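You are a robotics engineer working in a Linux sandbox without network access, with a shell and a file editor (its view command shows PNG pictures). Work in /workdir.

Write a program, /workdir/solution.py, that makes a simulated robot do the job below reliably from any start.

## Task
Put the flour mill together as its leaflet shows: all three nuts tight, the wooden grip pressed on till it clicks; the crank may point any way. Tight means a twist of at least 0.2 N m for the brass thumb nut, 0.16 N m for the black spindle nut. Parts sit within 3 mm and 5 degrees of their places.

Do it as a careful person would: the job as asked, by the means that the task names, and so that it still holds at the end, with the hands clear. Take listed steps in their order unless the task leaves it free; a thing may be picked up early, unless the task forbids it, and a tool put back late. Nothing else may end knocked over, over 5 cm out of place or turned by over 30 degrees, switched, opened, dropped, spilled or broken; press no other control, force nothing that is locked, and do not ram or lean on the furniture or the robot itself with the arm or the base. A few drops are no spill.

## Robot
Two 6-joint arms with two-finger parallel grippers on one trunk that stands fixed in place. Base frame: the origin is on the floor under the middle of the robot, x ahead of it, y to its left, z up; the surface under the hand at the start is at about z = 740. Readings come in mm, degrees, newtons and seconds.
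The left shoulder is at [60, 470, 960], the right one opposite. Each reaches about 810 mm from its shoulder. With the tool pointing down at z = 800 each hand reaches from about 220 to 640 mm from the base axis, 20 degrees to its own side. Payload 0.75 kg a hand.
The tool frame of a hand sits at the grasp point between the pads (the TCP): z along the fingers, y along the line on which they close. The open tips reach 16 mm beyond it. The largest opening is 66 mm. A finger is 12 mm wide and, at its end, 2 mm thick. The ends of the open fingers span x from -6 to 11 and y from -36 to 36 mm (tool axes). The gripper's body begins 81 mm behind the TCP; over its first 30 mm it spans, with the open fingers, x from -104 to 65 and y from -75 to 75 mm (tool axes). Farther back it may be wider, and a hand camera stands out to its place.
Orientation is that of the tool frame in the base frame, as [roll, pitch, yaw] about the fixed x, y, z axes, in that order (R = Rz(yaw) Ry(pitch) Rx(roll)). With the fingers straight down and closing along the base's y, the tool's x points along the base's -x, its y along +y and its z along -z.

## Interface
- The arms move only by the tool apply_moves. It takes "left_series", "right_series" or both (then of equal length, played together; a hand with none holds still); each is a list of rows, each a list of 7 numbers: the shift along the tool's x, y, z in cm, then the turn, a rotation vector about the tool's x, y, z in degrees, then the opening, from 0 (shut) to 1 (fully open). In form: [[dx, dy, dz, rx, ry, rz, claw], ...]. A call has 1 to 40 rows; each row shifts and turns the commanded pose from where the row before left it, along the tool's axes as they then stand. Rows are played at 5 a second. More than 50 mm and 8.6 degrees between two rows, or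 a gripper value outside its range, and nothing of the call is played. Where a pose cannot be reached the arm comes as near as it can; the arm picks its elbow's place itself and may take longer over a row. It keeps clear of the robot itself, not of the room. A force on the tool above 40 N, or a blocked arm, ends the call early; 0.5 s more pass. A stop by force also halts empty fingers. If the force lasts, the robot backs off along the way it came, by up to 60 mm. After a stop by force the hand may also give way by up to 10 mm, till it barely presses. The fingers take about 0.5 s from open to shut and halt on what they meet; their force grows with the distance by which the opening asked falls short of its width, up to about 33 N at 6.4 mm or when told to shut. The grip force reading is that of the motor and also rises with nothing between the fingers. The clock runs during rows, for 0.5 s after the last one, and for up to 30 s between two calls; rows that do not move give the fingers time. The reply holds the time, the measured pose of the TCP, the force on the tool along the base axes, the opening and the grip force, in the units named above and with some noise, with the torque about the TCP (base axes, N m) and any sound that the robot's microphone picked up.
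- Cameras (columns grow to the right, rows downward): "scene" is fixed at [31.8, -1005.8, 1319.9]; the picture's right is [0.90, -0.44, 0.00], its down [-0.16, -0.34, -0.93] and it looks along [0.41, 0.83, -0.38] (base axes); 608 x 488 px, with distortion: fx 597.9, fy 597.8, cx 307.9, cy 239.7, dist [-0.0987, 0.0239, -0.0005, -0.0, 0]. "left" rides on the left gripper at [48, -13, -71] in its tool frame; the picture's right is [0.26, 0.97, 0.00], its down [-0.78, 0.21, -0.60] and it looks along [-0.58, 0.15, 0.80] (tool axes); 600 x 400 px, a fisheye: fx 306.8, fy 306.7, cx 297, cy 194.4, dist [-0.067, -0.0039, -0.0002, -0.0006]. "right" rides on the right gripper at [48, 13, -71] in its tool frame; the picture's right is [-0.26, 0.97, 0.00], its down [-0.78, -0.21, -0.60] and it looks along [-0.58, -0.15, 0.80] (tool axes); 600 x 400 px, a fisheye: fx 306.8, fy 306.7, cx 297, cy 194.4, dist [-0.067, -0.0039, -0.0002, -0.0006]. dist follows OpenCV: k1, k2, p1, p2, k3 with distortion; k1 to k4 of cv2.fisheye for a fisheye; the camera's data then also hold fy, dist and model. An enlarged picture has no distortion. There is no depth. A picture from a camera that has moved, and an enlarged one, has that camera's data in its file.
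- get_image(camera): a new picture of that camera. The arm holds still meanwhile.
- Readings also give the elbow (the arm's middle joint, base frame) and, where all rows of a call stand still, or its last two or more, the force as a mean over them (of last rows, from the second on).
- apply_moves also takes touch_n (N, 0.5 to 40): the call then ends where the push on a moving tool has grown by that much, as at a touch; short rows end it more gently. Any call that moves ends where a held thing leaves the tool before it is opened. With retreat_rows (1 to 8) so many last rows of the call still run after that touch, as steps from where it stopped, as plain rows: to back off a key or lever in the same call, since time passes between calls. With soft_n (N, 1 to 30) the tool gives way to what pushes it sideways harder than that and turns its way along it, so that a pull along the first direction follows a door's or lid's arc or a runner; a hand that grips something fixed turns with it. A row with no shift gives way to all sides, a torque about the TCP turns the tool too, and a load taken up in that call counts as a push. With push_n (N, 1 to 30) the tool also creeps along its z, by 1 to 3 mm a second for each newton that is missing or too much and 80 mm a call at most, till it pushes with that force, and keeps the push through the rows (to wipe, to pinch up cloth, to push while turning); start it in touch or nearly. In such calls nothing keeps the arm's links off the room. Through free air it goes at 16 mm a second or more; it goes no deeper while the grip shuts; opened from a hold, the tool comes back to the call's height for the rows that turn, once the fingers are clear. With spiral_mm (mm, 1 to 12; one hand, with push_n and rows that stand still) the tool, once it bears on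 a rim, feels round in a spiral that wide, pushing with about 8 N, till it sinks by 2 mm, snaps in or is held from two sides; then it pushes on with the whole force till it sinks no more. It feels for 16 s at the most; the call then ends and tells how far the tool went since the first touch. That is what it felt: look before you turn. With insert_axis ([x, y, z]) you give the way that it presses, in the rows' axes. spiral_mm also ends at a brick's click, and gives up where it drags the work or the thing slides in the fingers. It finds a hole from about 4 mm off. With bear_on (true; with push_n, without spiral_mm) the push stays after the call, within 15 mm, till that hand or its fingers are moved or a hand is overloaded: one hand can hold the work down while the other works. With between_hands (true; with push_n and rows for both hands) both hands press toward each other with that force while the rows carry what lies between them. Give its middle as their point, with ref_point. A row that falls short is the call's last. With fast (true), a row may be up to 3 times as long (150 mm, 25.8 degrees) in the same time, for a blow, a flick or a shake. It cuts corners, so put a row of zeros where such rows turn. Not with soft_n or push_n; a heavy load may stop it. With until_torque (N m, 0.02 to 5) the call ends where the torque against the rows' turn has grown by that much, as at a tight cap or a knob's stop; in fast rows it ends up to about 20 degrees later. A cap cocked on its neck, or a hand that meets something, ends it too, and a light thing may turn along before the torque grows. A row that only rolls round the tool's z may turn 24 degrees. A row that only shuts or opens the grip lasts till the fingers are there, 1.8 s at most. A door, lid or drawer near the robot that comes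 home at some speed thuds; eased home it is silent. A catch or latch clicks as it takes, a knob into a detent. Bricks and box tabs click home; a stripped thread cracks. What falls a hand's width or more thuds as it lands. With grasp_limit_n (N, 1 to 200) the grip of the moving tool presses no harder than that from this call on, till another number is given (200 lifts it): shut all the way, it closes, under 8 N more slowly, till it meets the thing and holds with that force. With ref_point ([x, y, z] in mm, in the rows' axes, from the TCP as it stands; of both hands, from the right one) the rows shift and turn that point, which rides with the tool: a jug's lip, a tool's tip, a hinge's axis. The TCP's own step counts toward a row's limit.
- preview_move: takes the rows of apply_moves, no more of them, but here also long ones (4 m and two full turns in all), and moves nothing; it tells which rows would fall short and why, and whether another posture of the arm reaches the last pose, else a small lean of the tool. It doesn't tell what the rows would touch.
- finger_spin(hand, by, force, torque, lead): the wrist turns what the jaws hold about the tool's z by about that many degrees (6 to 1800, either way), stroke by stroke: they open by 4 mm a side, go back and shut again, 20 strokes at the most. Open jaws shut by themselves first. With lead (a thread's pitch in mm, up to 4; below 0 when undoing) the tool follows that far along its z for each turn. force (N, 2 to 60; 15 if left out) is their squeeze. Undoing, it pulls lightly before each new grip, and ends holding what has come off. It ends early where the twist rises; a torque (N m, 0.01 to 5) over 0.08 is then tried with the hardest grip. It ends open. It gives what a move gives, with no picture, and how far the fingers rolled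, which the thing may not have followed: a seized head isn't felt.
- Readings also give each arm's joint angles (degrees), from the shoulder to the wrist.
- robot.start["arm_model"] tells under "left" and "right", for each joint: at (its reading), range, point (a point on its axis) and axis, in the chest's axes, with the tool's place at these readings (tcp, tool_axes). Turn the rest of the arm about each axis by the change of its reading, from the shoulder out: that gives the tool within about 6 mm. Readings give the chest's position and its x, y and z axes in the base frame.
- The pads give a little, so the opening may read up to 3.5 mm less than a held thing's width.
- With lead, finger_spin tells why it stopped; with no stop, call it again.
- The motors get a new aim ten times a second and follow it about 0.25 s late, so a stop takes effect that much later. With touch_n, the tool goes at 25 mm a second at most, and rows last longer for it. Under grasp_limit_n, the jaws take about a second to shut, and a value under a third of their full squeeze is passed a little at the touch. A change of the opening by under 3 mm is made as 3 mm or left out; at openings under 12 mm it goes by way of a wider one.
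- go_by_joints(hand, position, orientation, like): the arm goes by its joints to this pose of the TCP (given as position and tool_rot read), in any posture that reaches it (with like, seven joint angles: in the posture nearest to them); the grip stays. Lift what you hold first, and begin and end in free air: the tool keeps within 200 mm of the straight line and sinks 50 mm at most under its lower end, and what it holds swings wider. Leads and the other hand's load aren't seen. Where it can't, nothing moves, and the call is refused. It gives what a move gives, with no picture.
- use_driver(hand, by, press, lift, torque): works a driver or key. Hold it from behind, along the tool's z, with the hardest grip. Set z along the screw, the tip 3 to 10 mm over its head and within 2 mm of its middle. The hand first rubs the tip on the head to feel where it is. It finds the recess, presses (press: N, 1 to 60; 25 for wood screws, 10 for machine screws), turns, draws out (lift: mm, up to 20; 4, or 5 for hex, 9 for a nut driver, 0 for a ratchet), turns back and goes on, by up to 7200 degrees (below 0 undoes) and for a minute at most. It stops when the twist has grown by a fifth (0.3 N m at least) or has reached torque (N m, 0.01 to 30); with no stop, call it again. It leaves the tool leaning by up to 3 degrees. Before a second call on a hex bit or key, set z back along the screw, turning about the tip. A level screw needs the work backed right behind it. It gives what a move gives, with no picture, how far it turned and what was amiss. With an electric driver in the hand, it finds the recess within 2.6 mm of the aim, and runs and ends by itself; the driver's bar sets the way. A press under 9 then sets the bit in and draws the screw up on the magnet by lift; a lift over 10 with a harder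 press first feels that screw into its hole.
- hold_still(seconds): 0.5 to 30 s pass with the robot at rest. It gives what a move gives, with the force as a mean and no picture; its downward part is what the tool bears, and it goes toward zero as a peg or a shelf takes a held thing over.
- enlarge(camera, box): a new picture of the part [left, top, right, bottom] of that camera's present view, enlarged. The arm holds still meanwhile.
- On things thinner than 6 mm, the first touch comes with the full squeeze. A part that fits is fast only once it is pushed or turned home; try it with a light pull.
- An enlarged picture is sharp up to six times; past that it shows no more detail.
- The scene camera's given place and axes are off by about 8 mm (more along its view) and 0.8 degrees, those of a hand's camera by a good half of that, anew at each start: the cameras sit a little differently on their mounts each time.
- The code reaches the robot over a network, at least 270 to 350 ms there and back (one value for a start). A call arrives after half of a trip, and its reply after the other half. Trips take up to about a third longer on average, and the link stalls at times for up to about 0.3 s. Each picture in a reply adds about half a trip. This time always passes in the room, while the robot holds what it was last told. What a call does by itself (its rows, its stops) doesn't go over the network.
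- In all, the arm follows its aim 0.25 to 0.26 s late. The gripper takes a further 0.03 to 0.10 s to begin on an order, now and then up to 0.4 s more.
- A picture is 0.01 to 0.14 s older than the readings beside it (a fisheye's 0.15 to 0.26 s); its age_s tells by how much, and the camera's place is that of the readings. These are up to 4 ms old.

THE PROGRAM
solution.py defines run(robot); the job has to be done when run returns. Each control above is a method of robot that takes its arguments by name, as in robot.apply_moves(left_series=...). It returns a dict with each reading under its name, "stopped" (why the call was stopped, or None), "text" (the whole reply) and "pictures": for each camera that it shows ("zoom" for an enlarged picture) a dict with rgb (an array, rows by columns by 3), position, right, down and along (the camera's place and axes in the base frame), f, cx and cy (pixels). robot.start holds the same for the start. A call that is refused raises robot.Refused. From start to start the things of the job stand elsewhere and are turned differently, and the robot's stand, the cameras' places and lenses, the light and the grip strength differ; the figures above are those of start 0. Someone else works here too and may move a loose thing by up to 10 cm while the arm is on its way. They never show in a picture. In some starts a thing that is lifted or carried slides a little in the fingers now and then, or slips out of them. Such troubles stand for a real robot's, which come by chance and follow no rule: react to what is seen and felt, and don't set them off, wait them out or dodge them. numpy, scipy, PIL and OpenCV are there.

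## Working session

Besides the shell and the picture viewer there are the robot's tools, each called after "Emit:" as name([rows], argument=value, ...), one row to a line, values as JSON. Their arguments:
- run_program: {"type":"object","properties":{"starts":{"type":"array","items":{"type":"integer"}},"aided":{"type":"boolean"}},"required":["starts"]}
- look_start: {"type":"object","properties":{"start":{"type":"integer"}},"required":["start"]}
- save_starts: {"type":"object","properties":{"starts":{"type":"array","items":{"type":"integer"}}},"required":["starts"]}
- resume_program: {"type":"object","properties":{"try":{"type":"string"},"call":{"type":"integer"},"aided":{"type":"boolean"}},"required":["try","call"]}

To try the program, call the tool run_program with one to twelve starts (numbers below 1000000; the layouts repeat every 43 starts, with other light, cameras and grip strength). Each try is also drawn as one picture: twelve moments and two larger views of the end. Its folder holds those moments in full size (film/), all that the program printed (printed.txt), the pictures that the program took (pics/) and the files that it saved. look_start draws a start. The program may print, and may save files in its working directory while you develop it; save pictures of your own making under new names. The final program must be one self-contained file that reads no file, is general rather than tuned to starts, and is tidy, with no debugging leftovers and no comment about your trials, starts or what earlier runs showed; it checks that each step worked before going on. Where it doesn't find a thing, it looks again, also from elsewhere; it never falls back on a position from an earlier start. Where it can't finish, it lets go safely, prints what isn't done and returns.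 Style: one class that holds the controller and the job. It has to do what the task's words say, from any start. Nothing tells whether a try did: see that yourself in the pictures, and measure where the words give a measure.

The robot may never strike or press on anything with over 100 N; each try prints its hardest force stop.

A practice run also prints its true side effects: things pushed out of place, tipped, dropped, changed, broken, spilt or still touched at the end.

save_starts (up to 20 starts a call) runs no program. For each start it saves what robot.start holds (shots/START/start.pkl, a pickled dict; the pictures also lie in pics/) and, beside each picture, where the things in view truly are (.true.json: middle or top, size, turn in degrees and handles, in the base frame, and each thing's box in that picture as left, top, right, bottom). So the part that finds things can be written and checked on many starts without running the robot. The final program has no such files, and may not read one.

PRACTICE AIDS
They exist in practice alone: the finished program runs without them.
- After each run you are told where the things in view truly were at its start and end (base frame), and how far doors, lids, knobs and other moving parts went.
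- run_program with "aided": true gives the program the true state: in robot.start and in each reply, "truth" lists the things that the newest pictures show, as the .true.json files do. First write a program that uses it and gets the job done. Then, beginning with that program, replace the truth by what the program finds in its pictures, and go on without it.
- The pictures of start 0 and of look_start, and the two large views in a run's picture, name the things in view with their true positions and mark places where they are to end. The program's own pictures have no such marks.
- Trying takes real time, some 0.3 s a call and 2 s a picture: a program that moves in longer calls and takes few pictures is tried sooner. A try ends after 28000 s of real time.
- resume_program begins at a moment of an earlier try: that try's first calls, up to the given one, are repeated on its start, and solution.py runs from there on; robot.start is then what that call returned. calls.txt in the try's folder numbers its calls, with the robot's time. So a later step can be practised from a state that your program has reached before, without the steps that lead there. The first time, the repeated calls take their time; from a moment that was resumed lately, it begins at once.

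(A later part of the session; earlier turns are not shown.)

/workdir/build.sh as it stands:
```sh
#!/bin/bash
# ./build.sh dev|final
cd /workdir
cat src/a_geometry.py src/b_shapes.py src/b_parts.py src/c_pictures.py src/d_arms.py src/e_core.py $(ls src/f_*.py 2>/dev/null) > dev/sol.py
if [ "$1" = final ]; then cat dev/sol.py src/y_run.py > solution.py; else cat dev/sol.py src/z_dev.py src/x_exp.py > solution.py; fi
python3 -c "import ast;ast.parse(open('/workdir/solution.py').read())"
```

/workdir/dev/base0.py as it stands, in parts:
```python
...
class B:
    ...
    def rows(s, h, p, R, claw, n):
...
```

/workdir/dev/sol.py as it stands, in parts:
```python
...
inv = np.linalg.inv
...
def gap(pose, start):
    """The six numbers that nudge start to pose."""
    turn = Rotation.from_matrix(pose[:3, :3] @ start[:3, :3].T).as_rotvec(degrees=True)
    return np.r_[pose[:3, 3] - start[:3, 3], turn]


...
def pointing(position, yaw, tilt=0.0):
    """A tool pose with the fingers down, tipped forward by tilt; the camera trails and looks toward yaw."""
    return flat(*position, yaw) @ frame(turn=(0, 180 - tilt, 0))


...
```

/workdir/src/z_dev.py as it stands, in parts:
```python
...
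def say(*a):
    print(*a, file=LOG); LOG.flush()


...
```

```bash
cd /workdir && cat src/e_core.py src/f_1_plan.py
```

```text
class Setback(Exception):
    """A step did not work out."""


class MillAssembler:
    """Keeps a Kalman filter over arms, cameras and parts, and puts the mill together by it."""

    def __init__(self, robot):
        self.robot, self.reply = robot, robot.start
        self.items, self.covariance = {}, np.zeros((0, 0))
        self.arms = {hand: make_arm(robot.start, hand) for hand in HANDS}
        self.lenses = {camera: make_view(picture, camera + " camera") for camera, picture in robot.start["pictures"].items()}
        self.enter("scene camera", None, camera_pose(robot.start["pictures"]["scene"]), [8] * 3 + [0.7] * 3)
        for hand, arm in self.arms.items():
            self.enter(hand, None, None, FLAWS)
            self.enter(hand + " camera", hand, arm.mount, [4.5] * 3 + [0.4] * 3)
            self.enter(hand + " fingers", hand, np.eye(4), [0.2] * 3 + [0.1] * 3)
        self.note(robot.start)

    # ------------------------------------------------------------ what is where

    def enter(self, name, parent, pose, spread):
        """Starts afresh what is known of an item: its pose on its parent and the deviations of that."""
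        if name in self.items:
            slots = self.items[name].slots
        else:
            slots = len(self.covariance) + np.arange(len(spread))
            self.covariance = np.pad(self.covariance, (0, len(spread)))
        self.items[name] = Record(parent=parent, pose=pose, slots=slots, lost=False)
        self.covariance[slots] = self.covariance[:, slots] = 0
        self.loosen(name, spread)

    def loosen(self, name, spread):
        slots = self.items[name].slots
        self.covariance[slots, slots] += np.square(spread)

    def locate(self, name):
        """An item's pose in the base frame, and the twist that each unknown of the filter gives it."""
        item, twist = self.items[name], np.zeros((6, len(self.covariance)))
        if name in HANDS:
            arm = self.arms[name]
            pose = nudge(arm.read, arm.effects @ arm.flaws)
            twist[:, item.slots] = lever(np.eye(3), pose[:3, 3]) @ arm.effects
            return pose, twist
        parent, twist = self.locate(item.parent) if item.parent else (np.eye(4), twist)
        pose = parent @ item.pose
        twist[:, item.slots] += lever(parent[:3, :3], pose[:3, 3])
        return pose, twist

    def pose(self, name):
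        return self.locate(name)[0]

    def parts(self):
        return [name for name in PARTS if name in self.items and not self.items[name].lost]

    def model(self, name):
        if name in PARTS:
            return SHAPES[PARTS[name].kind]
        return fingers(round(self.arms[self.items[name].parent].width, 1))

    # ------------------------------------------------------------ seeing

    def shoot(self, camera, points=None, least=150):
        """A new picture, enlarged round these points of the base frame if any are given."""
        if points is None:
            picture = self.robot.get_image(camera=camera)["pictures"][camera]
        else:
            whole = self.lenses[camera]
            size = np.array(whole.rgb.shape[1::-1])
            pixels = project(whole, carry(inv(self.pose(camera + " camera")), points)).clip(0, size)
            half = np.clip((np.ptp(pixels, axis=0).max() + 30) / 2, least / 2, 160)
            middle = ((pixels.min(0) + pixels.max(0)) / 2).clip(half, size - half)
            box = [int(edge) for edge in (*(middle - half), *(middle + half))]
            picture = self.robot.enlarge(camera=camera, box=box)["pictures"]["zoom"]
        if camera in HANDS:
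            self.track(camera, camera_pose(picture) @ inv(self.arms[camera].mount))
        return make_view(picture, camera + " camera")

    def screens(self, view, but):
        """All that may hide something in a view, as (shape, pose in the camera's frame, margin)."""
        into = inv(self.pose(view.camera))
        things = [(self.model(name), into @ self.pose(name), -0.3) for name in self.parts() if name != but]
        for hand in HANDS:
            if view.camera != hand + " camera":
                things.append((gripper(round(self.arms[hand].width)), into @ self.pose(hand), 1.0))
            elif but != hand + " fingers":
                things.append((self.model(hand + " fingers"), into @ self.pose(hand), 1.0))
        return things

    def match(self, view, name, least=0.5, jolt=None):
        """Fits one item to a picture and, if its edges are there, learns from it. Gives the score, or None if hidden.

        A jolt is how far the item may have moved since it was last seen; it counts only if it fits much better.
        """
        (camera, camera_twist), (pose, twist) = self.locate(view.camera), self.locate(name)
        effects, slots = inv(lever(camera[:3, :3], pose[:3, 3])) @ (twist - camera_twist), self.items[name].slots
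        scene, expected = (view, self.model(name), inv(camera) @ pose, self.screens(view, name)), effects @ self.covariance @ effects.T
        fit = align(*scene, expected)
        if fit and jolt is not None and merit(fit) < 0.75:
            wide = align(*scene, expected + effects[:, slots] * np.square(jolt) @ effects[:, slots].T)
            if wide.score >= least and merit(wide) > merit(fit) + 0.06:
                self.loosen(name, jolt)
                fit = wide
        if fit and fit.score >= least:
            gain = self.covariance @ effects.T @ inv(fit.basis).T
            self.covariance -= gain @ (np.eye(6) - fit.covariance) @ gain.T
            change = gain @ fit.unknowns
            for key, item in self.items.items():
                if key in HANDS:
                    self.arms[key].flaws += change[item.slots]
                else:
                    item.pose = nudge(item.pose, change[item.slots])
        return fit and fit.score

    def jolt(self, name):
        """How far a part may move unseen: a little in the fingers, more on the table, not at all on the mill."""
        parent, turn = self.items[name].parent, 8 * bool(PARTS[name].period)
        return [4, 1, 4, 4, 10, 4] if parent in HANDS else None if parent else [8, 8, 0.5, 0, 0, turn]

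    def look(self, camera, *names, also=(), spots=()):
        """Takes a picture, enlarged round what shows of the named parts and round some points.

        Matches those parts and the ones given also, and tells for each named one whether it was seen there.
        """
        lens, into = self.lenses[camera], inv(self.pose(camera + " camera"))
        points = [carry(self.pose(name), visible(lens, self.model(name), into @ self.pose(name), self.screens(lens, name), 2)[0])
                  for name in names]
        if not sum(map(len, points)):
            return [None] * len(names)
        view = self.shoot(camera, np.vstack([*points, *spots]), 100)
        scores = {name: self.match(view, name, PARTS[name].least, self.jolt(name)) for name in (*names, *also)}
        return [scores[name] and scores[name] >= PARTS[name].least for name in names]

    # ------------------------------------------------------------ moving

    def track(self, hand, read):
        arm, drift = self.arms[hand], self.items[hand].slots[DRIFT]
        moved = gap(read, arm.read)
        kept = np.exp(-norm(moved[:3]) / 150 - norm(moved[3:]) / 40 - 0.005)
        arm.flaws[DRIFT] *= kept
        self.covariance[drift] *= kept
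        self.covariance[:, drift] *= kept
        self.covariance[drift, drift] += (1 - kept ** 2) * FLAWS[DRIFT] ** 2
        arm.read, arm.joints = read, inverse(arm, read, arm.joints, 0 * FLAWS)
        arm.effects = forward(arm, arm.joints)[1]

    def note(self, reply):
        self.reply = reply
        for hand, arm in self.arms.items():
            arm.joints, arm.width = np.array(reply[hand + "_joint angles"])[MOTORS], reply[hand + "_width"]
            self.track(hand, reading(reply, hand))

    def play(self, paths, rest=1, contact=False, **options):
        """Leads each hand through its poses, a row each, with the play of the joints taken up beforehand.

        In contact, what an arm falls short by is kept as its strain; the next move in free air lets that go.
        """
        series, plans = {}, {}
        for hand, poses in paths.items():
            arm = self.arms[hand]
            joints, slack, rows = arm.joints, arm.slack, []
            aim = joints + slack + arm.strain
            for number, pose in enumerate(poses, 1):
                ahead = inverse(arm, pose, joints, arm.flaws)
                joints, slack = ahead, np.clip(slack + 5 * (ahead - joints), -PLAY, PLAY)
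                former, aim = aim, joints + slack + arm.strain * (1 if contact else 1 - number / len(poses))
                rows.append(gap(inv(forward(arm, former + SAG)[0]) @ forward(arm, aim + SAG)[0], np.eye(4)))
            series[hand], plans[hand] = np.array(rows), (arm.joints, aim, slack)
        pieces = np.ceil(np.max([np.maximum(norm(rows[:, :3], axis=1) / 48, norm(rows[:, 3:], axis=1) / 8.4)
                                 for rows in series.values()], 0)).astype(int).clip(1)
        series = {hand: np.vstack([np.repeat(rows / pieces[:, None], pieces, 0), np.zeros((rest, 6))]) / [10, 10, 10, 1, 1, 1]
                  for hand, rows in series.items()}
        for first in range(0, pieces.sum() + rest, 40):
            self.note(self.robot.apply_moves(**options, **{
                hand + "_series": [[*row, self.arms[hand].opening / 66] for row in rows[first:first + 40].tolist()]
                for hand, rows in series.items()}))
            upset = self.reply["stopped"] or "out of reach" in self.reply["text"]
            if upset:
                break
        for hand, (before, aim, slack) in plans.items():
            arm = self.arms[hand]
            lag = 0 * aim if upset else aim - arm.joints
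            sliding = (abs(slack) == PLAY) & (abs(arm.joints - before) > 0.3) & (not upset)
            arm.slack = np.where(sliding, slack, lag.clip(-PLAY, PLAY))
            arm.strain = (lag - arm.slack) * contact
        return not upset

    def route(self, hand, waypoints, pace):
        """Poses a row apart through the waypoints, easing in and out and kept within reach."""
        arm, corners = self.arms[hand], [self.pose(hand), *waypoints]
        marks = [0]
        for start, goal in zip(corners, waypoints):
            turn = 10 * norm(gap(blend(arm, start, goal, 0.1, 0), start)[3:])
            marks.append(marks[-1] + max(norm(gap(goal, start)[:3]) / pace, turn / 6.5, 1e-6))
        share, poses = np.linspace(0, 1, int(1.25 * marks[-1]) + 3)[1:], []
        for mark in marks[-1] * (share - np.sin(2 * np.pi * share) / (4 * np.pi) * min(1, 5 / (marks[-1] + 3))):
            leg = min(np.searchsorted(marks, mark), len(waypoints)) - 1
            start, goal, part = corners[leg], corners[leg + 1], (mark - marks[leg]) / (marks[leg + 1] - marks[leg])
            pose = blend(arm, start, goal, part, (start + part * (goal - start))[:3, 3])
            for _ in range(3):
                sideways = flat(0, 0, 0, outward(arm, pose))[:3, 1]
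                pose = nudge(pose, np.r_[0, 0, 0, 0.8 * sideways * max(wrist_state(arm, pose)[0] - 3, 0)])
            inward = (arm.shoulder - carry(pose, -WRIST * Z)) * [1, 1, 0]
            pose[:3, 3] += inward / norm(inward) * max(overreach(arm, pose) - 4, 0)
            poses.append(pose)
        return poses

    def move(self, goals, pace=30.0, **options):
        paths = {hand: self.route(hand, waypoints, pace) for hand, waypoints in goals.items()}
        count = max(map(len, paths.values()))
        return self.play({hand: [poses[int(np.ceil((k + 1) * len(poses) / count)) - 1] for k in range(count)]
                          for hand, poses in paths.items()}, **options)

    def squeeze(self, **openings):
        """Sets the opening of one hand or both, in mm."""
        for hand, opening in openings.items():
            self.arms[hand].opening = float(np.clip(opening, 0, 66))
        self.note(self.robot.apply_moves(**{hand + "_series": [[0] * 6 + [self.arms[hand].opening / 66]] * 2 for hand in openings}))

    # ------------------------------------------------------------ planning

    def bones(self, name):
        return carry(self.pose(name), BONES[PARTS[name].kind])

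    def obstacles(self, near, but=()):
        """The parts round a point, as their points in the base frame and their solids."""
        names = [name for name in self.parts() if name not in but and self.items[name].parent not in HANDS
                 and norm(self.bones(name)[:, :2] - near[:2], axis=1).min() < 200]
        return Record(points=np.vstack([np.zeros((1, 3)), *map(self.bones, names)]),
                      solids=[(self.model(name), inv(self.pose(name))) for name in names])

    def choose(self, hand, options, width, obstacles, floor):
        """The cheapest of (cost, tool poses, tag) once reach and clearance are counted in, as (cost, tag)."""
        arm, model, best = self.arms[hand], gripper(round(width)), (np.inf, None)
        corners = np.vstack([solid.corners for solid in model.solids])

        def awkward(pose):
            swing, (straight, roll) = abs(wrap(facing(pose) - outward(arm, pose))), wrist_state(arm, pose)
            return (swing * (0.03 + 0.001 * (180 - lean(pose))) + 5 * max(abs(roll) - 150, swing - 160, 0)
                    + max(overreach(arm, pose) + 15, 0) ** 2 / 25 + max(straight + 5, 0) ** 2 / 3)

        def cramped(pose):
            spots = carry(pose, corners)
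            room = min(distance(model, carry(inv(pose), obstacles.points)).min(), spots[8:16, 2].min() - floor + 6,
                       spots[32:, 2].min() - floor - 5, *(distance(solid, carry(into, spots)).min() for solid, into in obstacles.solids))
            return 0.15 * max(12 - room, 0) ** 2 + 30 * max(2.5 - room, 0)

        for cost, poses, tag in sorted(((cost + max(map(awkward, poses)), poses, tag) for cost, poses, tag in options),
                                       key=lambda option: option[0]):
            if cost >= best[0]:
                break
            worst = 0
            for pose in poses:
                worst = max(worst, cramped(pose))
                if cost + worst >= best[0]:
                    break
            else:
                best = cost + worst, tag
        return best

    def seat(self, name, yaw, out=0.0):
        """Where a part belongs, turned by yaw, or that far out along its way."""
        part = PARTS[name]
        return self.pose(part.on) @ flat(*(part.seat + out * part.way), yaw)

    def plan_place(self, name, hand, grasp):
        """The best yaw of the seat for this grasp, and how far above the seat the fingers have to let go."""
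        part = PARTS[name]
        early = [0] if part.pitch or name in ("drawer", "grip") else np.arange(0, min(part.gates[0] - 6, 50), 4)
        options = [(0.4 * drop, [self.seat(name, yaw, out) @ grasp for out in (drop, drop + 20, drop + 45, part.gates[0] + 8)
                                 if out <= part.gates[0] + 8], (yaw, drop))
                   for yaw in np.arange(0, 360, part.keyed or 10) for drop in early]
        return self.choose(hand, options, part.width + 6, self.obstacles(self.pose("body")[:3, 3], [name]), self.pose("body")[2, 3])

    def plan_pick(self, name):
        """The hand, and the tool's pose in the part's frame, that suit both the picking and the placing best."""
        part, pose, plans = PARTS[name], self.pose(name), []
        obstacles = self.obstacles(pose[:3, 3], [name])
        for hand in HANDS:
            for tilt in part.tilts:
                for yaw in part.yaws:
                    rise = (16 - PAD[2]) * np.cos(np.radians(tilt)) + 6 * np.sin(np.radians(tilt))
                    grasp = pointing(part.spot + rise * Z, yaw, tilt) @ frame(-PAD * [not part.pitch, 1, 1])
                    turns = [flat(0, 0, 0, turn) @ grasp for turn in np.arange(0, 360, 10 if part.width > 50 else part.period or 10)]
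                    cost, turned_grasp = self.choose(hand, [(0.35 * tilt, [pose @ turn], turn) for turn in turns],
                                                     min(part.width + 20, 66), obstacles, self.bones(name)[:, 2].min())
                    plans.append((cost, hand, turned_grasp))
        best = (np.inf, None, None)
        for cost, hand, grasp in sorted(plans, key=lambda plan: plan[0]):
            if cost < best[0]:
                best = min(best, (cost + self.plan_place(name, hand, grasp)[0], hand, grasp), key=lambda plan: plan[0])
        return best

    def flight(self, hand, goal):
        """Waypoints that take a hand and its load to a goal, over all that stands on the way."""
        arm, start = self.arms[hand], self.pose(hand)
        load = carry(self.items[arm.held].pose, BONES[PARTS[arm.held].kind]) if arm.held else np.zeros((0, 3))
        load = np.vstack([load, [0, 0, 16]])
        hang = max(-(load @ pose[2, :3]).min() for pose in (start, goal))
        span = max(norm((load @ pose[:2, :3].T), axis=1).max() for pose in (start, goal))
        share = np.linspace(0, 1, int(norm(gap(goal, start)[:2]) / 30) + 2)
        spots = start[:3, 3] + share[:, None] * (goal - start)[:3, 3]
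        tops = np.vstack([self.bones(name) for name in self.parts() if name != arm.held] + [np.zeros(3)])
        aside = norm(tops[:, :2] - spots[:, None, :2], axis=2)
        needs = (tops[:, 2] - 1.2 * np.maximum(aside - max(span + 45, 110), 0)).max(1) + hang + 20
        spots[:, 2] = np.maximum(spots[:, 2], needs)
        for k in range(1, len(spots) - 1):
            spots[k, 2] = max(spots[k, 2], min(spots[:k, 2].max(), spots[k:, 2].max()))
        return [blend(arm, start, goal, part, spot) for part, spot in zip(share, spots)] + [goal]

    def travel(self, hand, goal, also=None):
        """Takes a hand to a goal while the other may go to its own."""
        goals = {hand: goal} if also is None else {hand: goal, other(hand): also}
        if not self.move({hand: self.flight(hand, goal) for hand, goal in goals.items()}):
            self.check_hold(hand)
            if self.reply["stopped"]:
                raise Setback("the way was blocked")

    def post(self, hand):
        """Where an idle hand waits, with its camera on the mill."""
        centre, arm = self.pose("body")[:3, 3], self.arms[hand]
        return viewpoint(arm, centre + 150 * Z, bearing(centre - arm.shoulder), 30, 310)
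```

```bash
cd /workdir && cat src/f_3_drag.py src/f_4_parts.py src/z_dev.py src/x_exp.py; cat dev/state.py dev/replay.py dev/fake.py
```

```text
    # ------------------------------------------------------------ bringing the mill within reach

    def fetch_mill(self):
        """Slides the mill along the table by its side rods, to where the hands reach it from above."""
        for _ in range(9):
            body = self.pose("body")
            way, turn = BENCH[:2] - body[:2, 3], wrap(BENCH[2] - heading(body))
            if norm(way) < 16 and abs(turn) < 10:
                return
            legs = np.ceil(max(norm(way) / 125, abs(turn) / 38))
            self.drag(flat(*(body[:2, 3] + way / [legs, 1]), body[2, 3], heading(body) + turn / legs))
        raise Setback("the mill could not be brought within reach")

    def rod_grasp(self, hand, goal):
        """The side rod nearer to a hand, and a grasp of it whose pads face the pull; both in the mill's frame."""
        body, arm = self.pose("body"), self.arms[hand]
        side = 1 if (body[1, 1] > 0) == (hand == "left") else -1
        rod, options = np.array([0, 64 * side, 80]), []
        for tilt in (30, 37, 44, 52):
            for swing in range(-60, 61, 10):
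                grasp = pointing(rod, swing - 90 * side, tilt)
                options.append((0.2 * abs(swing) + 0.1 * tilt, [body @ grasp, goal @ grasp, blend(
                    arm, body @ grasp, goal @ grasp, 0.5, carry((body + goal) / 2, rod))], grasp))
        return rod, self.choose(hand, options, 30, self.obstacles(body[:3, 3], ["body"]), body[2, 3])[1]

    def drag(self, goal):
        rods, grasps = zip(*(self.rod_grasp(hand, goal) for hand in HANDS))

        def holding(body, back=0.0):
            return {hand: [body @ grasp @ frame((0, 0, -back))] for hand, grasp in zip(HANDS, grasps)}

        self.move({hand: self.flight(hand, poses[0]) for hand, poses in holding(self.pose("body"), 70).items()})
        for hand in HANDS:
            if not self.look(hand, "body")[0]:
                raise Setback("the mill is not where it was")
        for arm in self.arms.values():
            arm.opening = 36
        self.move(holding(self.pose("body")), 15)
        self.squeeze(left=0, right=0)
        start = body = self.pose("body")
        spots = [carry(inv(self.pose(hand)) @ body, rod) for hand, rod in zip(HANDS, rods)]
        held = all(1 < arm.width < 9 for arm in self.arms.values())
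        for share in (0.3, 0.65, 1, 1):
            if held and (norm(gap(goal, body)[:2]) > 7 or abs(gap(goal, body)[5]) > 5):
                held = self.move(holding(flat(0, 0, 3) @ nudge(start, share * gap(goal, start))), 10, contact=True)
                left, right = (carry(self.pose(hand), spot) for hand, spot in zip(HANDS, spots))
                body = flat(*(left + right)[:2] / 2, body[2, 3], bearing((left - right) * rods[0][1]) - 90)
        self.enter("body", None, body, [6, 6, 1, 0.1, 0.1, 4] if held else [15, 15, 1, 0.1, 0.1, 8])
        self.move({hand: [self.pose(hand)] for hand in HANDS})
        self.squeeze(left=36, right=36)
        self.move({hand: [self.pose(hand) @ frame((0, 0, -70))] for hand in HANDS})
        self.squeeze(left=66, right=66)
        for hand in HANDS:
            self.look(hand, "body")

    # ------------------------------------------------------------ picking and placing

    def mounted(self):
        return [name for name in self.parts() if self.items[name].parent in PARTS]

    def check_hold(self, hand):
        arm = self.arms[hand]
        if arm.held and (arm.width < PARTS[arm.held].width - 6 or "left the tool" in str(self.reply["stopped"])):
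            raise Setback(f"the {arm.held} slipped out")

    def pick(self, name):
        """Takes a part and lifts it; gives the hand that holds it."""
        part, (cost, hand, grasp) = PARTS[name], self.plan_pick(name)
        if cost > 400:
            raise Setback(f"the {name} cannot be taken where it is")
        arm = self.arms[hand]

        def above(lift):
            return flat(0, 0, lift) @ self.pose(name) @ grasp

        clear = self.bones(name)[:, 2].max() - carry(above(0), 16 * Z)[2] + 10
        arm.opening = 66
        self.travel(hand, above(clear + 50), self.post(other(hand)))
        for lift in (clear, 0):
            self.loosen(name, [1, 1, 0.3, 0, 0, bool(part.period)])
            if not self.look(hand, name)[0]:
                raise Setback(f"the {name} is not where it was")
            arm.opening = 66 if lift else min(part.width + 20, 66)
            if not lift:
                self.squeeze(**{hand: arm.opening})
            self.move({hand: [above(lift)]}, 12)
        if norm(gap(self.pose(hand), above(0))[:3]) > 1.5:
            self.move({hand: [above(0)]})
        self.squeeze(**{hand: 0})
        if not -5 < arm.width - part.width < 5:
            raise Setback(f"the fingers missed the {name}")
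        held = inv(self.pose(hand)) @ self.pose(name)
        held[1, 3] = inv(grasp)[1, 3]
        self.enter(name, hand, held, [1, 0.7, 1, 1.5, 2, 2])
        arm.held = name
        self.move({hand: [flat(0, 0, 25) @ self.pose(hand)]}, 12)
        self.check_hold(hand)
        if not self.look(hand, name)[0]:
            raise Setback(f"the {name} is not in the fingers")
        return hand

    def sight(self, name, hand, gate):
        """Measures a held part against the mill, with its own hand's camera and with the other one from the side."""
        self.loosen("body", [0.3, 0.3, 0.05, 0.01, 0.01, 0.15])
        self.loosen(name, [0.1, 0.1, 0.1, 0.2, 0.3, 0.1])
        mill, entry = ["body", *self.mounted()], self.seat(name, 0, gate)[:3, 3]
        own = self.look(hand, name, "body", also=self.mounted())[0]
        side = self.look(other(hand), name, also=mill, spots=[entry - 30 * Z])[0]
        if not own and not side:
            raise Setback(f"the {name} is not in the fingers")

    def place(self, name, hand):
        part, arm = PARTS[name], self.arms[hand]
        yaw, drop = self.plan_place(name, hand, inv(self.items[name].pose))[1]

        def aim(out):
            return self.seat(name, yaw, out) @ inv(self.items[name].pose)

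        def miss(out):
            return gap(self.pose(name), self.seat(name, yaw, out))

        def reach(out, pace=8):
            """Leads the part to that far from its seat; tells by how much it fell short."""
            self.move({hand: [aim(out)]}, pace, rest=2)
            self.check_hold(hand)
            return miss(out)[:3] @ self.pose("body")[:3, :3] @ part.way

        self.travel(hand, aim(part.gates[0] + 16))
        for gate in part.gates:
            if gate < drop:
                break
            for attempt in range(4):
                if attempt or gate < part.gates[0]:
                    reach(gate + 12)
                self.sight(name, hand, gate)
                reach(gate + 4)
                self.sight(name, hand, gate)
                say("   miss", miss(gate + 4).round(2))
                if part.pitch:
                    return self.screw(name, hand, aim)
                if reach(max(gate - 10, -2), 4) < 5:
                    break
            else:
                raise Setback(f"the {name} does not go on")
        short = reach(drop if drop else -2)
        say("   short", short)
        self.let_go(hand, self.seat(name, yaw), drop + short)

    def let_go(self, hand, seat, out):
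        """Opens the fingers and lifts them clear, leaving the part at most that far out of its seat."""
        arm, name = self.arms[hand], self.arms[hand].held
        part = PARTS[name]
        self.move({hand: [self.pose(hand)]})
        self.squeeze(**{hand: arm.width + 7})
        arm.held, out = None, max(out, 2)
        local = inv(self.pose(part.on)) @ seat
        self.enter(name, part.on, nudge(local, np.r_[part.way * out / 3, 0, 0, 0]),
                   np.r_[0.4 + abs(part.way) * out / 2.5, 0.4, 0.4, 3 * bool(part.period)])
        lift = self.bones(name)[:, 2].max() - carry(self.pose(hand), 16 * Z)[2] + 20
        self.move({hand: [flat(0, 0, max(lift, 20)) @ self.pose(hand)]}, 15)
        self.squeeze(**{hand: 66})

    def verify(self, name, hand):
        """Whether pictures show the part in its seat."""
        part = PARTS[name]
        self.loosen("body", [0.5, 0.5, 0.05, 0.01, 0.01, 0.3])
        rest = [key for key in self.mounted() if key != name]
        seen = [self.look(camera, "body", name, also=rest)[1] for camera in (other(hand), hand)]
        off = self.items[name].pose[:3, 3] - part.seat
        say("   seat", name, seen, off.round(2), "lean %.1f yaw %.1f" % (lean(self.items[name].pose), heading(self.items[name].pose)))
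        return any(seen) and norm(off) < 2.5


# ================================================================ DEV ONLY
import pickle, time, os, traceback
np.set_printoptions(precision=2, suppress=True, linewidth=220)
LOG = open("log.txt", "w")
def say(*a):
    print(*a, file=LOG); LOG.flush()


NAMES={'red mill body':'body','flour drawer':'drawer','grey millstone':'grey stone','brass bush':'bush','drive shaft':'shaft','beige millstone':'beige stone','wooden stone casing':'casing','copper hopper':'hopper','black pillar':'pillar','red bridge bar':'bridge','mill crank':'crank','brass thumb nut':'thumb nut','black spindle nut':'spindle nut','wooden crank grip':'grip'}


class Tap:
    def __init__(s, robot):
        s.robot, s.start, s.Refused, s.calls = robot, robot.start, robot.Refused, []
        s.true, s.offset = {}, 0; s.keep("start", {}, robot.start)
    def keep(s, name, kw, r):
        d = {k: v for k, v in r.items() if k != "pictures"}
        d["pictures"] = {c: {k: v for k, v in p.items() if k != "rgb"} for c, p in r.get("pictures", {}).items()}
        s.calls.append((name, kw, d))
    def __getattr__(s, name):
        def call(**kw):
            r = getattr(s.robot, name)(**kw); s.keep(name, kw, r)
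            notes = [l for l in r["text"].split("\n") if l and not l.startswith(("left_", "right_", "t:", "chest", "truth")) and "joints allow" not in l and "stops so far" not in l]
            for t in r.get("truth", []):
                if t["name"] in NAMES: s.true.setdefault(NAMES[t["name"]], [])
            for n in {NAMES.get(t["name"]) for t in r.get("truth", [])} - {None}: s.true[n] = [t for t in r["truth"] if NAMES.get(t["name"]) == n]
            if name not in ("get_image", "enlarge") and (notes or r["stopped"]): say("   #%d" % (len(s.calls) - 1), name, r["stopped"], " | ".join(notes)[:400])
            return r
        return call


class Dev(MillAssembler):
    def __init__(s, robot):
        s.views, s.fits, s.number = [], [], 0
        super().__init__(robot)
    def shoot(s, camera, *a, **k):
        v = super().shoot(camera, *a, **k); s.number += 1; v.number = s.number
        v.canvas = v.rgb.astype("u1").copy(); v.call = len(s.robot.calls) - 1
        s.views.append(v); s.flush(3)
        return v
    def flush(s, keep):
        while len(s.views) > keep:
            v = s.views.pop(0); cv2.imwrite("v%03d.jpg" % v.number, v.canvas[..., ::-1], [cv2.IMWRITE_JPEG_QUALITY, 88])
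    def match(s, view, name, *a, **k):
        before = inv(s.pose(view.camera)) @ s.pose(name); t = time.process_time()
        global align
        real, got = align, []
        def spy(*args):
            got.append((args, real(*args))); return got[-1][1]
        align = spy
        try: score = super().match(view, name, *a, **k)
        finally: align = real
        args, fit = got[-1] if got[-1][1] and got[-1][1].score == score else got[0]
        if fit:
            after = inv(s.pose(view.camera)) @ s.pose(name); took = not np.allclose(after, before); R = s.pose(view.camera)[:3, :3]; g = gap(fit.pose, before)
            say("   v%03d %-5s %-13s %s %.2f n%4d u%.1f" % (view.number, view.camera[:5], name, ("ok " if args is got[0][0] else "JLT") if took else "REJ", fit.score, fit.count, norm(fit.unknowns)), np.r_[R @ g[:3], R @ g[3:]].round(1), "%.1fs" % (time.process_time() - t))
            P, T = visible(view, args[1], fit.pose, args[3], 5)
            for u, v in project(view, carry(fit.pose, P)).round().astype(int): view.canvas[v:v + 2, u] = (0, 255, 0) if took else (255, 0, 255)
            s.fits.append(dict(view=view.number, camera=view.camera, name=name, before=before, pose=fit.pose, cov=args[4], score=fit.score, took=took,
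                               world={n: inv(s.pose(view.camera)) @ s.pose(n) for n in [*s.parts(), *HANDS]}, widths={h: a.width for h, a in s.arms.items()}, cam=s.pose(view.camera)))
        else: say("   v%03d %-5s %-13s hidden" % (view.number, view.camera[:5], name))
        return score
    def play(s, paths, *a, **k):
        ok = super().play(paths, *a, **k)
        for h, p in paths.items():
            e = gap(s.pose(h), p[-1])
            say("   #%d %-5s to" % (len(s.robot.calls) - 1, h), p[-1][:3, 3].round(0), "err", e.round(1), "F", np.round(s.reply[h + "_wrist_force"]), "w", s.reply[h + "_width"], *(["strain", s.arms[h].strain.round(1)] if k.get("contact") else []))
        return ok
    def squeeze(s, **k):
        super().squeeze(**k); say("   #%d squeeze" % (len(s.robot.calls) - 1), k, [(s.reply[h + "_width"], s.reply[h + "_finger_force"]) for h in k])
    def plan_pick(s, name):
        t = time.process_time(); c, h, g = r = super().plan_pick(name); T = s.pose(name) @ g
        say("   plan", name, h, "cost %.1f tilt %.0f swing %.0f" % (c, 180 - lean(T), wrap(facing(T) - outward(s.arms[h], T))), "place %.1f %s" % (lambda c, t: (c, np.array(t)))(*s.plan_place(name, h, g)), "%.1fs" % (time.process_time() - t))
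        return r
    def tell(s, *names):
        for n in names:
            T = s.pose(n); B = s.bones(n); c = (B.min(0) + B.max(0)) / 2
            say("   est", n, c.round(1), "z %.1f..%.1f yaw %.1f lean %.1f" % (B[:, 2].min(), B[:, 2].max(), heading(T) - 90, lean(T)), "true", [(t["centre"], t["foot_top_z"], t["yaw"]) for t in s.robot.true.get(PARTS[n].kind, [])])
    def checkpoint(s, tag):
        pickle.dump({k: v for k, v in s.__dict__.items() if k not in ("robot", "views", "fits", "number")} | {"start": s.robot.start}, open("state_%s.pkl" % tag.replace(" ", ""), "wb"))
        say("checkpoint", tag, "call", len(s.robot.calls) - 1 + s.robot.offset)
    def close(s):
        s.flush(0); pickle.dump((s.robot.calls, s.fits), open("tap.pkl", "wb"))
        for h, a in s.arms.items(): say(h, "flaws", a.flaws, "mount", gap(s.items[h + " camera"].pose, a.mount))
        say("cpu", time.process_time())


def traced(name):
    inner = getattr(MillAssembler, name)
    def outer(s, *a, **k):
        say("> %s #%d t%.0f" % (name, len(s.robot.calls) - 1, s.reply["t"]), *[x for x in a if isinstance(x, (str, int, float))])
        try: return inner(s, *a, **k)
        except Setback as e:
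            say("! Setback in", name, e); raise
    setattr(Dev, name, outer)
for _n in ("survey", "fetch_mill", "drag", "pick", "place", "find", "tighten", "press", "verify", "thread", "mount", "screw", "assemble", "release", "inspect"):
    if hasattr(MillAssembler, _n): traced(_n)


def from_truth(s):
    for t in s.robot.start["truth"]:
        if t["name"] in NAMES:
            n = NAMES[t["name"]]; T = flat(*t["centre"][:2], t["foot_top_z"][0], t["yaw"] + 90)
            if n in ("pillar", "thumb nut"): n += " 2" if n + " 1" in s.items else " 1"
            s.enter(n, None, T @ flat(2, 38, 0) if n == "crank" else T, [2, 2, 1, .05, .05, 1.5 * bool(PARTS[n].period)])


def run(robot):
    tap = Tap(robot)
    if "arm_model" in robot.start and robot.start["t"] < 0.01: job = Dev(tap); job.resumed = None
    else:
        file, call = open("/workdir/resume.txt").read().split(); state = pickle.load(open(file, "rb"))
        job = Dev.__new__(Dev); tap.start, tap.offset = state.pop("start"), int(call); job.__dict__.update(state, robot=tap, views=[], fits=[], number=0, resumed=file.split("state_")[1][:-4])
    try: experiment(job)
    except Exception: say(traceback.format_exc()); print(traceback.format_exc()[-600:])
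    finally: job.close()
def experiment(s):
    if not s.resumed:
        from_truth(s)
        s.move({h: [s.post(h)] for h in HANDS})
        for h in HANDS:
            v = s.shoot(h, carry(s.pose(h), [(0, -50, 16), (0, 50, 16), (0, 0, -20)])); s.match(v, h + " fingers")
            s.look(h, "body")
        s.fetch_mill(); s.tell("body"); s.checkpoint("body")
    for n in list(PARTS)[1:11]:
        if n in s.mounted(): continue
        h = s.pick(n); s.tell(n); s.place(n, h); ok = s.verify(n, h); s.tell(n, "body"); s.checkpoint(n)
        if not ok: break
import sys; sys.path.insert(0,'/workdir/dev')
from replay import *; from sol import *
def restore(run,tag):
    d=pickle.load(open(f'/workdir/runs/{run}/state_{tag}.pkl','rb')); s=MillAssembler.__new__(MillAssembler); s.__dict__.update(d); return s
import sys,pickle,os,glob,json,numpy as np,cv2
sys.path.insert(0,'/workdir/dev')
np.set_printoptions(precision=2, suppress=True, linewidth=220)
NAMES={'red mill body':'body','flour drawer':'drawer','grey millstone':'grey stone','brass bush':'bush','drive shaft':'shaft','beige millstone':'beige stone','wooden stone casing':'casing','copper hopper':'hopper','black pillar':'pillar','red bridge bar':'bridge','mill crank':'crank','brass thumb nut':'thumb nut','black spindle nut':'spindle nut','wooden crank grip':'grip'}
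def rgb(f): return cv2.imread(f)[...,::-1].copy()
class Run:
    """calls, fits and pictures (1-based view numbers) of a dev run"""
    class Refused(Exception): pass
    def __init__(s,run):
        s.dir=d=f'/workdir/runs/{run}'; s.calls,s.fits=pickle.load(open(d+'/tap.pkl','rb'))
        files=sorted(glob.glob(d+'/pics/*.png'),key=lambda f:int(os.path.basename(f).split('_')[0]))
        s.start=s.calls[0][2]; s.shots=[None]; files=[f for f in files if not os.path.basename(f).startswith('000_')]
        for c,p in s.start['pictures'].items(): p['rgb']=rgb(f'{d}/pics/000_{c}.png')
        for k,(name,kw,r) in enumerate(s.calls[1:],1):
            for c,p in r['pictures'].items(): p['file']=files[len(s.shots)-1]; p['camera']=kw['camera']; p['call']=k; s.shots.append(p)
        s.k=0
    def picture(s,n): return dict(s.shots[n],rgb=rgb(s.shots[n]['file']))
    def __getattr__(s,name):
        def call(**kw):
            s.k+=1; n,_,r=s.calls[s.k]; assert n==name,(s.k,n,name)
            return dict(r,pictures={c:dict(p,rgb=rgb(p['file'])) for c,p in r['pictures'].items()})
        return call
def truth(start):
    import sol
    out=[]
    for t in json.load(open(f'/workdir/shots/{start%43}/pics/000_scene.true.json'))['things']:
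        if t['name'] in NAMES:
            n=NAMES[t['name']]; T=sol.flat(*t['centre'][:2],t['foot_top_z'][0],t['yaw']+90)
            out.append((n,T@sol.flat(2,38,0) if n=='crank' else T))
    return out
def sheet(ims,out,cols=3):
    h=max(i.shape[0] for i in ims); w=max(i.shape[1] for i in ims)
    W=np.zeros((h*((len(ims)+cols-1)//cols),w*cols,3),'u1')
    for k,i in enumerate(ims): W[k//cols*h:k//cols*h+i.shape[0],k%cols*w:k%cols*w+i.shape[1]]=i
    cv2.imwrite(out,W[...,::-1])
"""smoke test with a blind ideal robot"""
import sys,pickle,os,runpy,numpy as np
sys.path.insert(0,'/workdir/dev')
import sol
class Fake:
    class Refused(Exception): pass
    def __init__(s):
        s.start=pickle.load(open('/workdir/shots/1/start.pkl','rb')); s.arms={h:sol.make_arm(s.start,h) for h in sol.HANDS}; s.cmd={h:a.read for h,a in s.arms.items()}; s.w={h:66 for h in s.arms}
    def apply_moves(s,**k):
        for h in s.arms:
            rows=k.get(h+'_series',[]); assert len(rows)<=40
            for r in rows:
                assert np.linalg.norm(r[:3])<=5 and np.linalg.norm(r[3:6])<=8.6,r
                s.cmd[h]=s.cmd[h]@sol.frame(np.array(r[:3])*10,r[3:6]); a=s.arms[h]; a.joints=sol.inverse(a,s.cmd[h],a.joints,0*sol.FLAWS); s.w[h]=r[6]*66
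        r=dict(s.start,text='',stopped=None)
        for h in s.arms:
            r[h+'_position']=s.cmd[h][:3,3]; r[h+'_tool_rot']=sol.Rotation.from_matrix(s.cmd[h][:3,:3]).as_euler('xyz',degrees=True); r[h+'_joint angles']=np.insert(s.arms[h].joints,2,0); r[h+'_width']=s.w[h]
            print(h,r[h+'_position'].round(1),r[h+'_joint angles'].round(1),len(k.get(h+'_series',[])))
        return r
    def get_image(s,camera,box=None):
        p=dict(s.start['pictures'][camera])
        if camera!='scene':
            T=s.cmd[camera]@s.arms[camera].mount; p.update(position=T[:3,3],right=T[:3,0],down=T[:3,1],along=T[:3,2])
        print(camera,box)
        return dict(pictures={'zoom' if box else camera:p},text='',stopped=None)
    enlarge=get_image
os.makedirs('/tmp/fake',exist_ok=True); os.chdir('/tmp/fake')
runpy.run_path('/workdir/solution.py')['run'](Fake()); print(open('log.txt').read()[-3000:])
```

```bash
cd /workdir && ls runs/019_start1 | head -60; ls runs/019_start1/film; tail -40 runs/019_start1/log.txt | cut -c1-260
```

```text
calls.txt
film
film.png
log.txt
pics
printed.txt
solution.py
state_body.pkl
tap.pkl
v001.jpg
v002.jpg
v003.jpg
v004.jpg
v005.jpg
v006.jpg
v007.jpg
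v008.jpg
v009.jpg
v010.jpg
v011.jpg
v012.jpg
v013.jpg
v014.jpg
v015.jpg
v016.jpg
v017.jpg
v018.jpg
v019.jpg
v020.jpg
v021.jpg
v022.jpg
v023.jpg
v024.jpg
v025.jpg
v026.jpg
v027.jpg
v028.jpg
v029.jpg
v030.jpg
v031.jpg
v032.jpg
v033.jpg
v034.jpg
v035.jpg
00_0s.png
01_11s.png
02_24s.png
03_38s.png
04_52s.png
05_63s.png
06_69s.png
07_82s.png
08_98s.png
09_112s.png
10_125s.png
11_139s.png
   v030 right drawer        ok  0.97 n 209 u0.8 [ 0.1 -0.  -0.   0.1  0.1  0.1] 0.2s
   v030 right body          ok  0.81 n 387 u0.4 [-0.  0.  0. -0. -0. -0.] 0.1s
   v031 left  drawer        ok  0.87 n 405 u1.0 [ 0.1  0.  -0.  -0.1 -0.1 -0. ] 0.2s
   v031 left  body          ok  0.86 n 408 u0.5 [ 0. -0.  0.  0.  0. -0.] 0.1s
   miss [-6.   -9.43 32.86 -0.12 -0.17  0.01]
   #78 apply_moves None right hand out of reach, approached as far as the arm can: row 1 (row 1: the arm would meet the robot's body; short by 5.0 mm and 0.0 degrees)
   #78 right to [ 224. -168.  777.] err [-12.  -22.   32.5  -0.2  -0.2  -0. ] F [-0. -0.  2.] w 15.0
   #79 apply_moves None right hand out of reach, approached as far as the arm can: row 1 (row 1: the arm would meet the robot's body; short by 9.0 mm and 1.0 degrees)
   #79 right to [ 214. -188.  777.] err [-2.  -2.5 32.5 -0.2 -0.2 -0. ] F [-1. -1.  1.] w 15.0
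   v032 right drawer        ok  0.97 n 212 u0.7 [-0.   0.  -0.   0.   0.1  0.1] 0.2s
   v032 right body          ok  0.81 n 387 u0.4 [-0.  -0.  -0.1 -0.  -0.  -0. ] 0.1s
   v033 left  drawer        ok  0.87 n 411 u0.8 [-0.  -0.1  0.  -0.1 -0.1 -0. ] 0.2s
   v033 left  body          ok  0.86 n 400 u0.2 [ 0.  0.  0.  0. -0.  0.] 0.1s
   #82 apply_moves None right hand out of reach, approached as far as the arm can: row 1 (row 1: the arm would meet the robot's body; short by 6.0 mm and 0.0 degrees)
   #82 right to [ 217. -181.  777.] err [-5.5 -9.8 32.4 -0.2 -0.1 -0. ] F [-2.  1.  2.] w 15.0
   v034 right drawer        ok  0.96 n 211 u0.7 [ 0.   0.  -0.   0.1  0.1  0.1] 0.2s
   v034 right body          ok  0.81 n 389 u0.3 [ 0. -0. -0. -0. -0. -0.] 0.1s
   v035 left  drawer        ok  0.87 n 410 u0.8 [-0.  -0.1 -0.  -0.1 -0.1 -0. ] 0.2s
   v035 left  body          ok  0.86 n 401 u0.3 [ 0. -0.  0.  0. -0.  0.] 0.1s
   miss [-6.11 -9.69 32.35 -0.17 -0.11 -0.  ]
   #85 apply_moves None right hand out of reach, approached as far as the arm can: row 1 (row 1: the arm would meet the robot's body; short by 6.0 mm and 0.0 degrees)
   #85 right to [ 224. -168.  777.] err [-11.9 -22.4  32.3  -0.2  -0.1  -0. ] F [-1. -1.  1.] w 15.0
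! Setback in place the drawer does not go on
Traceback (most recent call last):
  File "solution.py", line 1252, in run
    try: experiment(job)
         ~~~~~~~~~~^^^^^
  File "solution.py", line 1265, in experiment
    h = s.pick(n); s.tell(n); s.place(n, h); ok = s.verify(n, h); s.tell(n, "body"); s.checkpoint(n)
                              ~~~~~~~^^^^^^
  File "solution.py", line 1230, in outer
    try: return inner(s, *a, **k)
                ~~~~~^^^^^^^^^^^^
  File "solution.py", line 1109, in place
    raise Setback(f"the {name} does not go on")
<run_path>.Setback: the drawer does not go on

left flaws [ 0.99  0.83 -0.6  -3.04  0.31 -1.67 -0.03  1.84  1.08  0.45  0.19  3.84 -5.08 -0.36  0.41  0.35  0.04  0.04  0.03] mount [ 3.24 -2.45 -0.56 -0.84 -0.26 -0.56]
right flaws [ 0.44  0.2   0.32 -1.83  1.43 -1.5   3.75  1.3   2.15  0.02  1.06 -6.75 -3.82 -0.01  0.02 -0.02 -0.02  0.06 -0.07] mount [-4.49  0.97 -4.78 -0.14  0.24 -0.12]
cpu 17.803532831
```

View /workdir/start0/pics/000_scene.png

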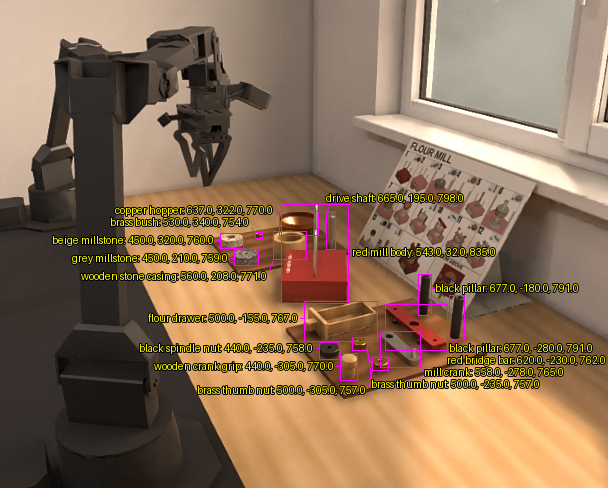

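View /workdir/runs/019_start1/film.png

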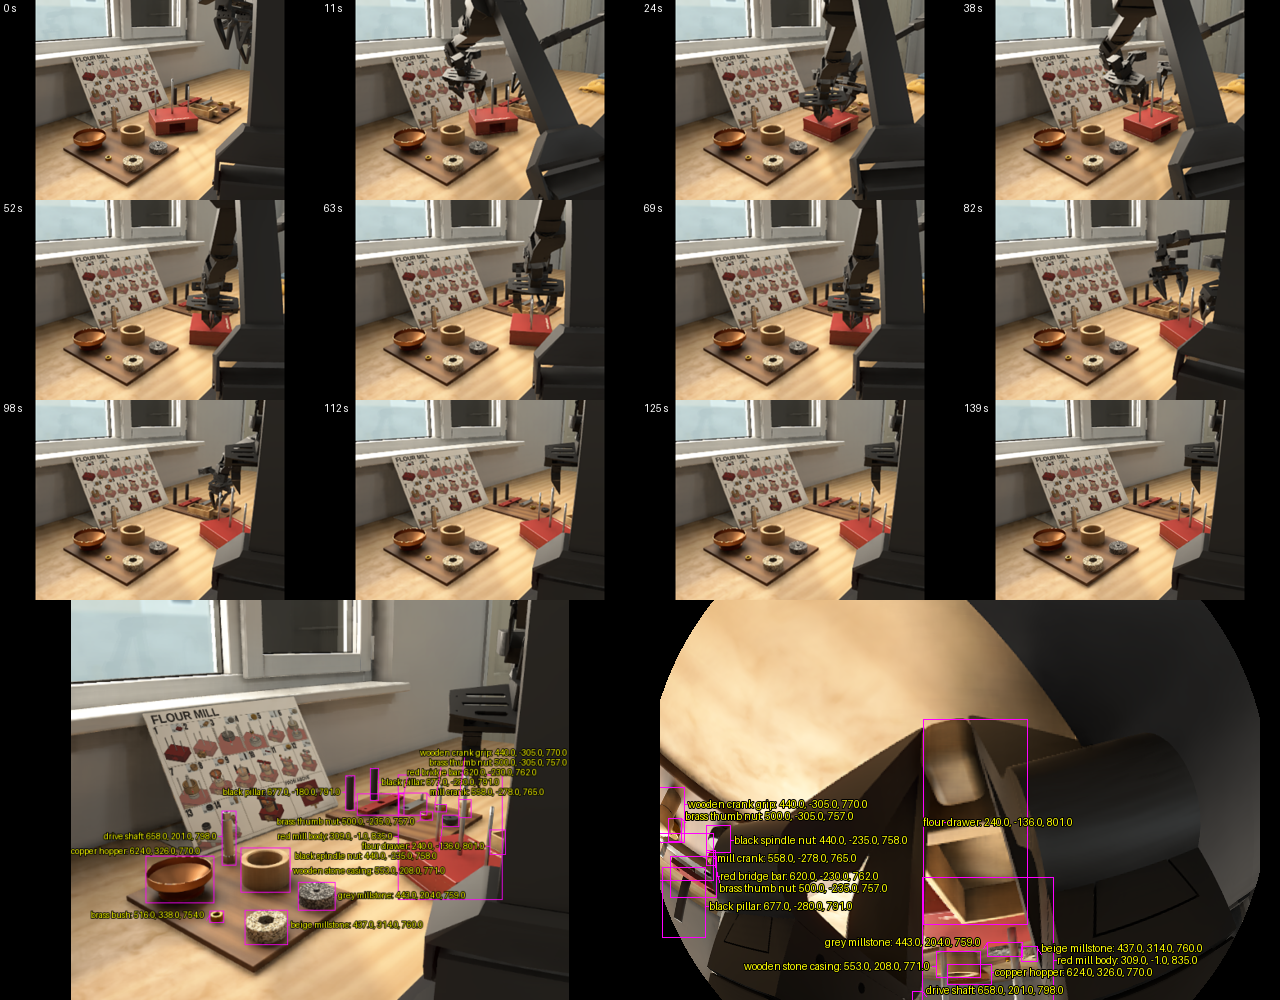

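```bash
cd /workdir && cp src/x_exp.py /tmp/x_main.py && cat > src/x_exp.py <<'EOF'
def experiment(s):
    import re
    for h, sg in (("right", -1), ("left", 1)):
        for y in (0, 100, 200, 300):
            for yaw, tilt in ((62, 11), (90, 11), (30, 0)):
                for z in (777, 800):
                    cur = s.arms[h].read; rows = []
                    poses = [pointing((330, sg * y, 900), -sg * yaw, tilt)] + [pointing((x, sg * y, z), -sg * yaw, tilt) for x in range(330, 150, -5)]
                    for p in poses:
                        g = gap(inv(cur) @ p, np.eye(4)); cur = p
                        rows.append([*(g[:3] / 10), *g[3:], 0.25])
                    r = s.robot.robot.preview_move(**{h + "_series": rows})
                    m = re.search(r"row (\d+)", r["text"])
                    say(h, y, yaw, z, "first bad x", 330 - 5 * (int(m.group(1)) - 2) if m else None, r["text"][:200].replace("\n", " "))
        break
EOF
./build.sh dev; echo "/workdir/runs/019_start1/state_body.pkl 47" > resume.txt; sed -n 44,50p runs/019_start1/calls.txt | cut -c1-150
```

```text
44 80.6 s apply_moves
45 82.0 s apply_moves
46 82.4 s enlarge
47 83.5 s enlarge
48 92.5 s apply_moves
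49 92.8 s enlarge
50 95.9 s apply_moves
```

Emit:
resume_program(try="019_start1", call=47, aided=true)

```text
start 1: the program ran to its end; ended at 92 s after 24 calls; force stops 0; side effects: none; picture: runs/020_start1/film.png
truly, at the start (base frame, mm): red mill body middle [535.0, 21.0, 835.0], turned -125.0 degrees; flour drawer middle [500.0, -155.0, 767.0], turned -90.0 degrees; grey millstone middle [443.0, 204.0, 759.0], turned -87.0 degrees; brass bush middle [516.0, 338.0, 754.0], turned -87.0 degrees; drive shaft middle [658.0, 201.0, 798.0], turned -87.0 degrees; beige millstone middle [437.0, 314.0, 760.0], turned -87.0 degrees; wooden stone casing middle [553.0, 208.0, 771.0], turned -87.0 degrees; copper hopper middle [624.0, 326.0, 770.0], turned -87.0 degrees; black pillar middle [677.0, -180.0, 791.0], turned -90.0 degrees; black pillar middle [677.0, -280.0, 791.0], turned -90.0 degrees; red bridge bar middle [620.0, -230.0, 762.0], turned -90.0 degrees; mill crank middle [558.0, -278.0, 765.0], turned -90.0 degrees; brass thumb nut middle [500.0, -235.0, 757.0], turned -90.0 degrees; brass thumb nut middle [500.0, -305.0, 757.0], turned -90.0 degrees; black spindle nut middle [440.0, -235.0, 758.0], turned -90.0 degrees; wooden crank grip middle [440.0, -305.0, 770.0], turned -90.0 degrees
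truly, at the end (base frame, mm): red mill body middle [309.0, -1.0, 835.0], turned -27.0 degrees; flour drawer middle [500.0, -155.0, 767.0], turned -90.0 degrees; grey millstone middle [443.0, 204.0, 759.0], turned -87.0 degrees; brass bush middle [516.0, 338.0, 754.0], turned -87.0 degrees; drive shaft middle [658.0, 201.0, 798.0], turned -87.0 degrees; beige millstone middle [437.0, 314.0, 760.0], turned -87.0 degrees; wooden stone casing middle [553.0, 208.0, 771.0], turned -87.0 degrees; copper hopper middle [624.0, 326.0, 770.0], turned -87.0 degrees; black pillar middle [677.0, -180.0, 791.0], turned -90.0 degrees; black pillar middle [677.0, -280.0, 791.0], turned -90.0 degrees; red bridge bar middle [620.0, -230.0, 762.0], turned -90.0 degrees; mill crank middle [558.0, -278.0, 765.0], turned -90.0 degrees; brass thumb nut middle [500.0, -235.0, 757.0], turned -90.0 degrees; brass thumb nut middle [500.0, -305.0, 757.0], turned -90.0 degrees; black spindle nut middle [440.0, -235.0, 758.0], turned -90.0 degrees; wooden crank grip middle [440.0, -305.0, 770.0], turned -90.0 degrees
```

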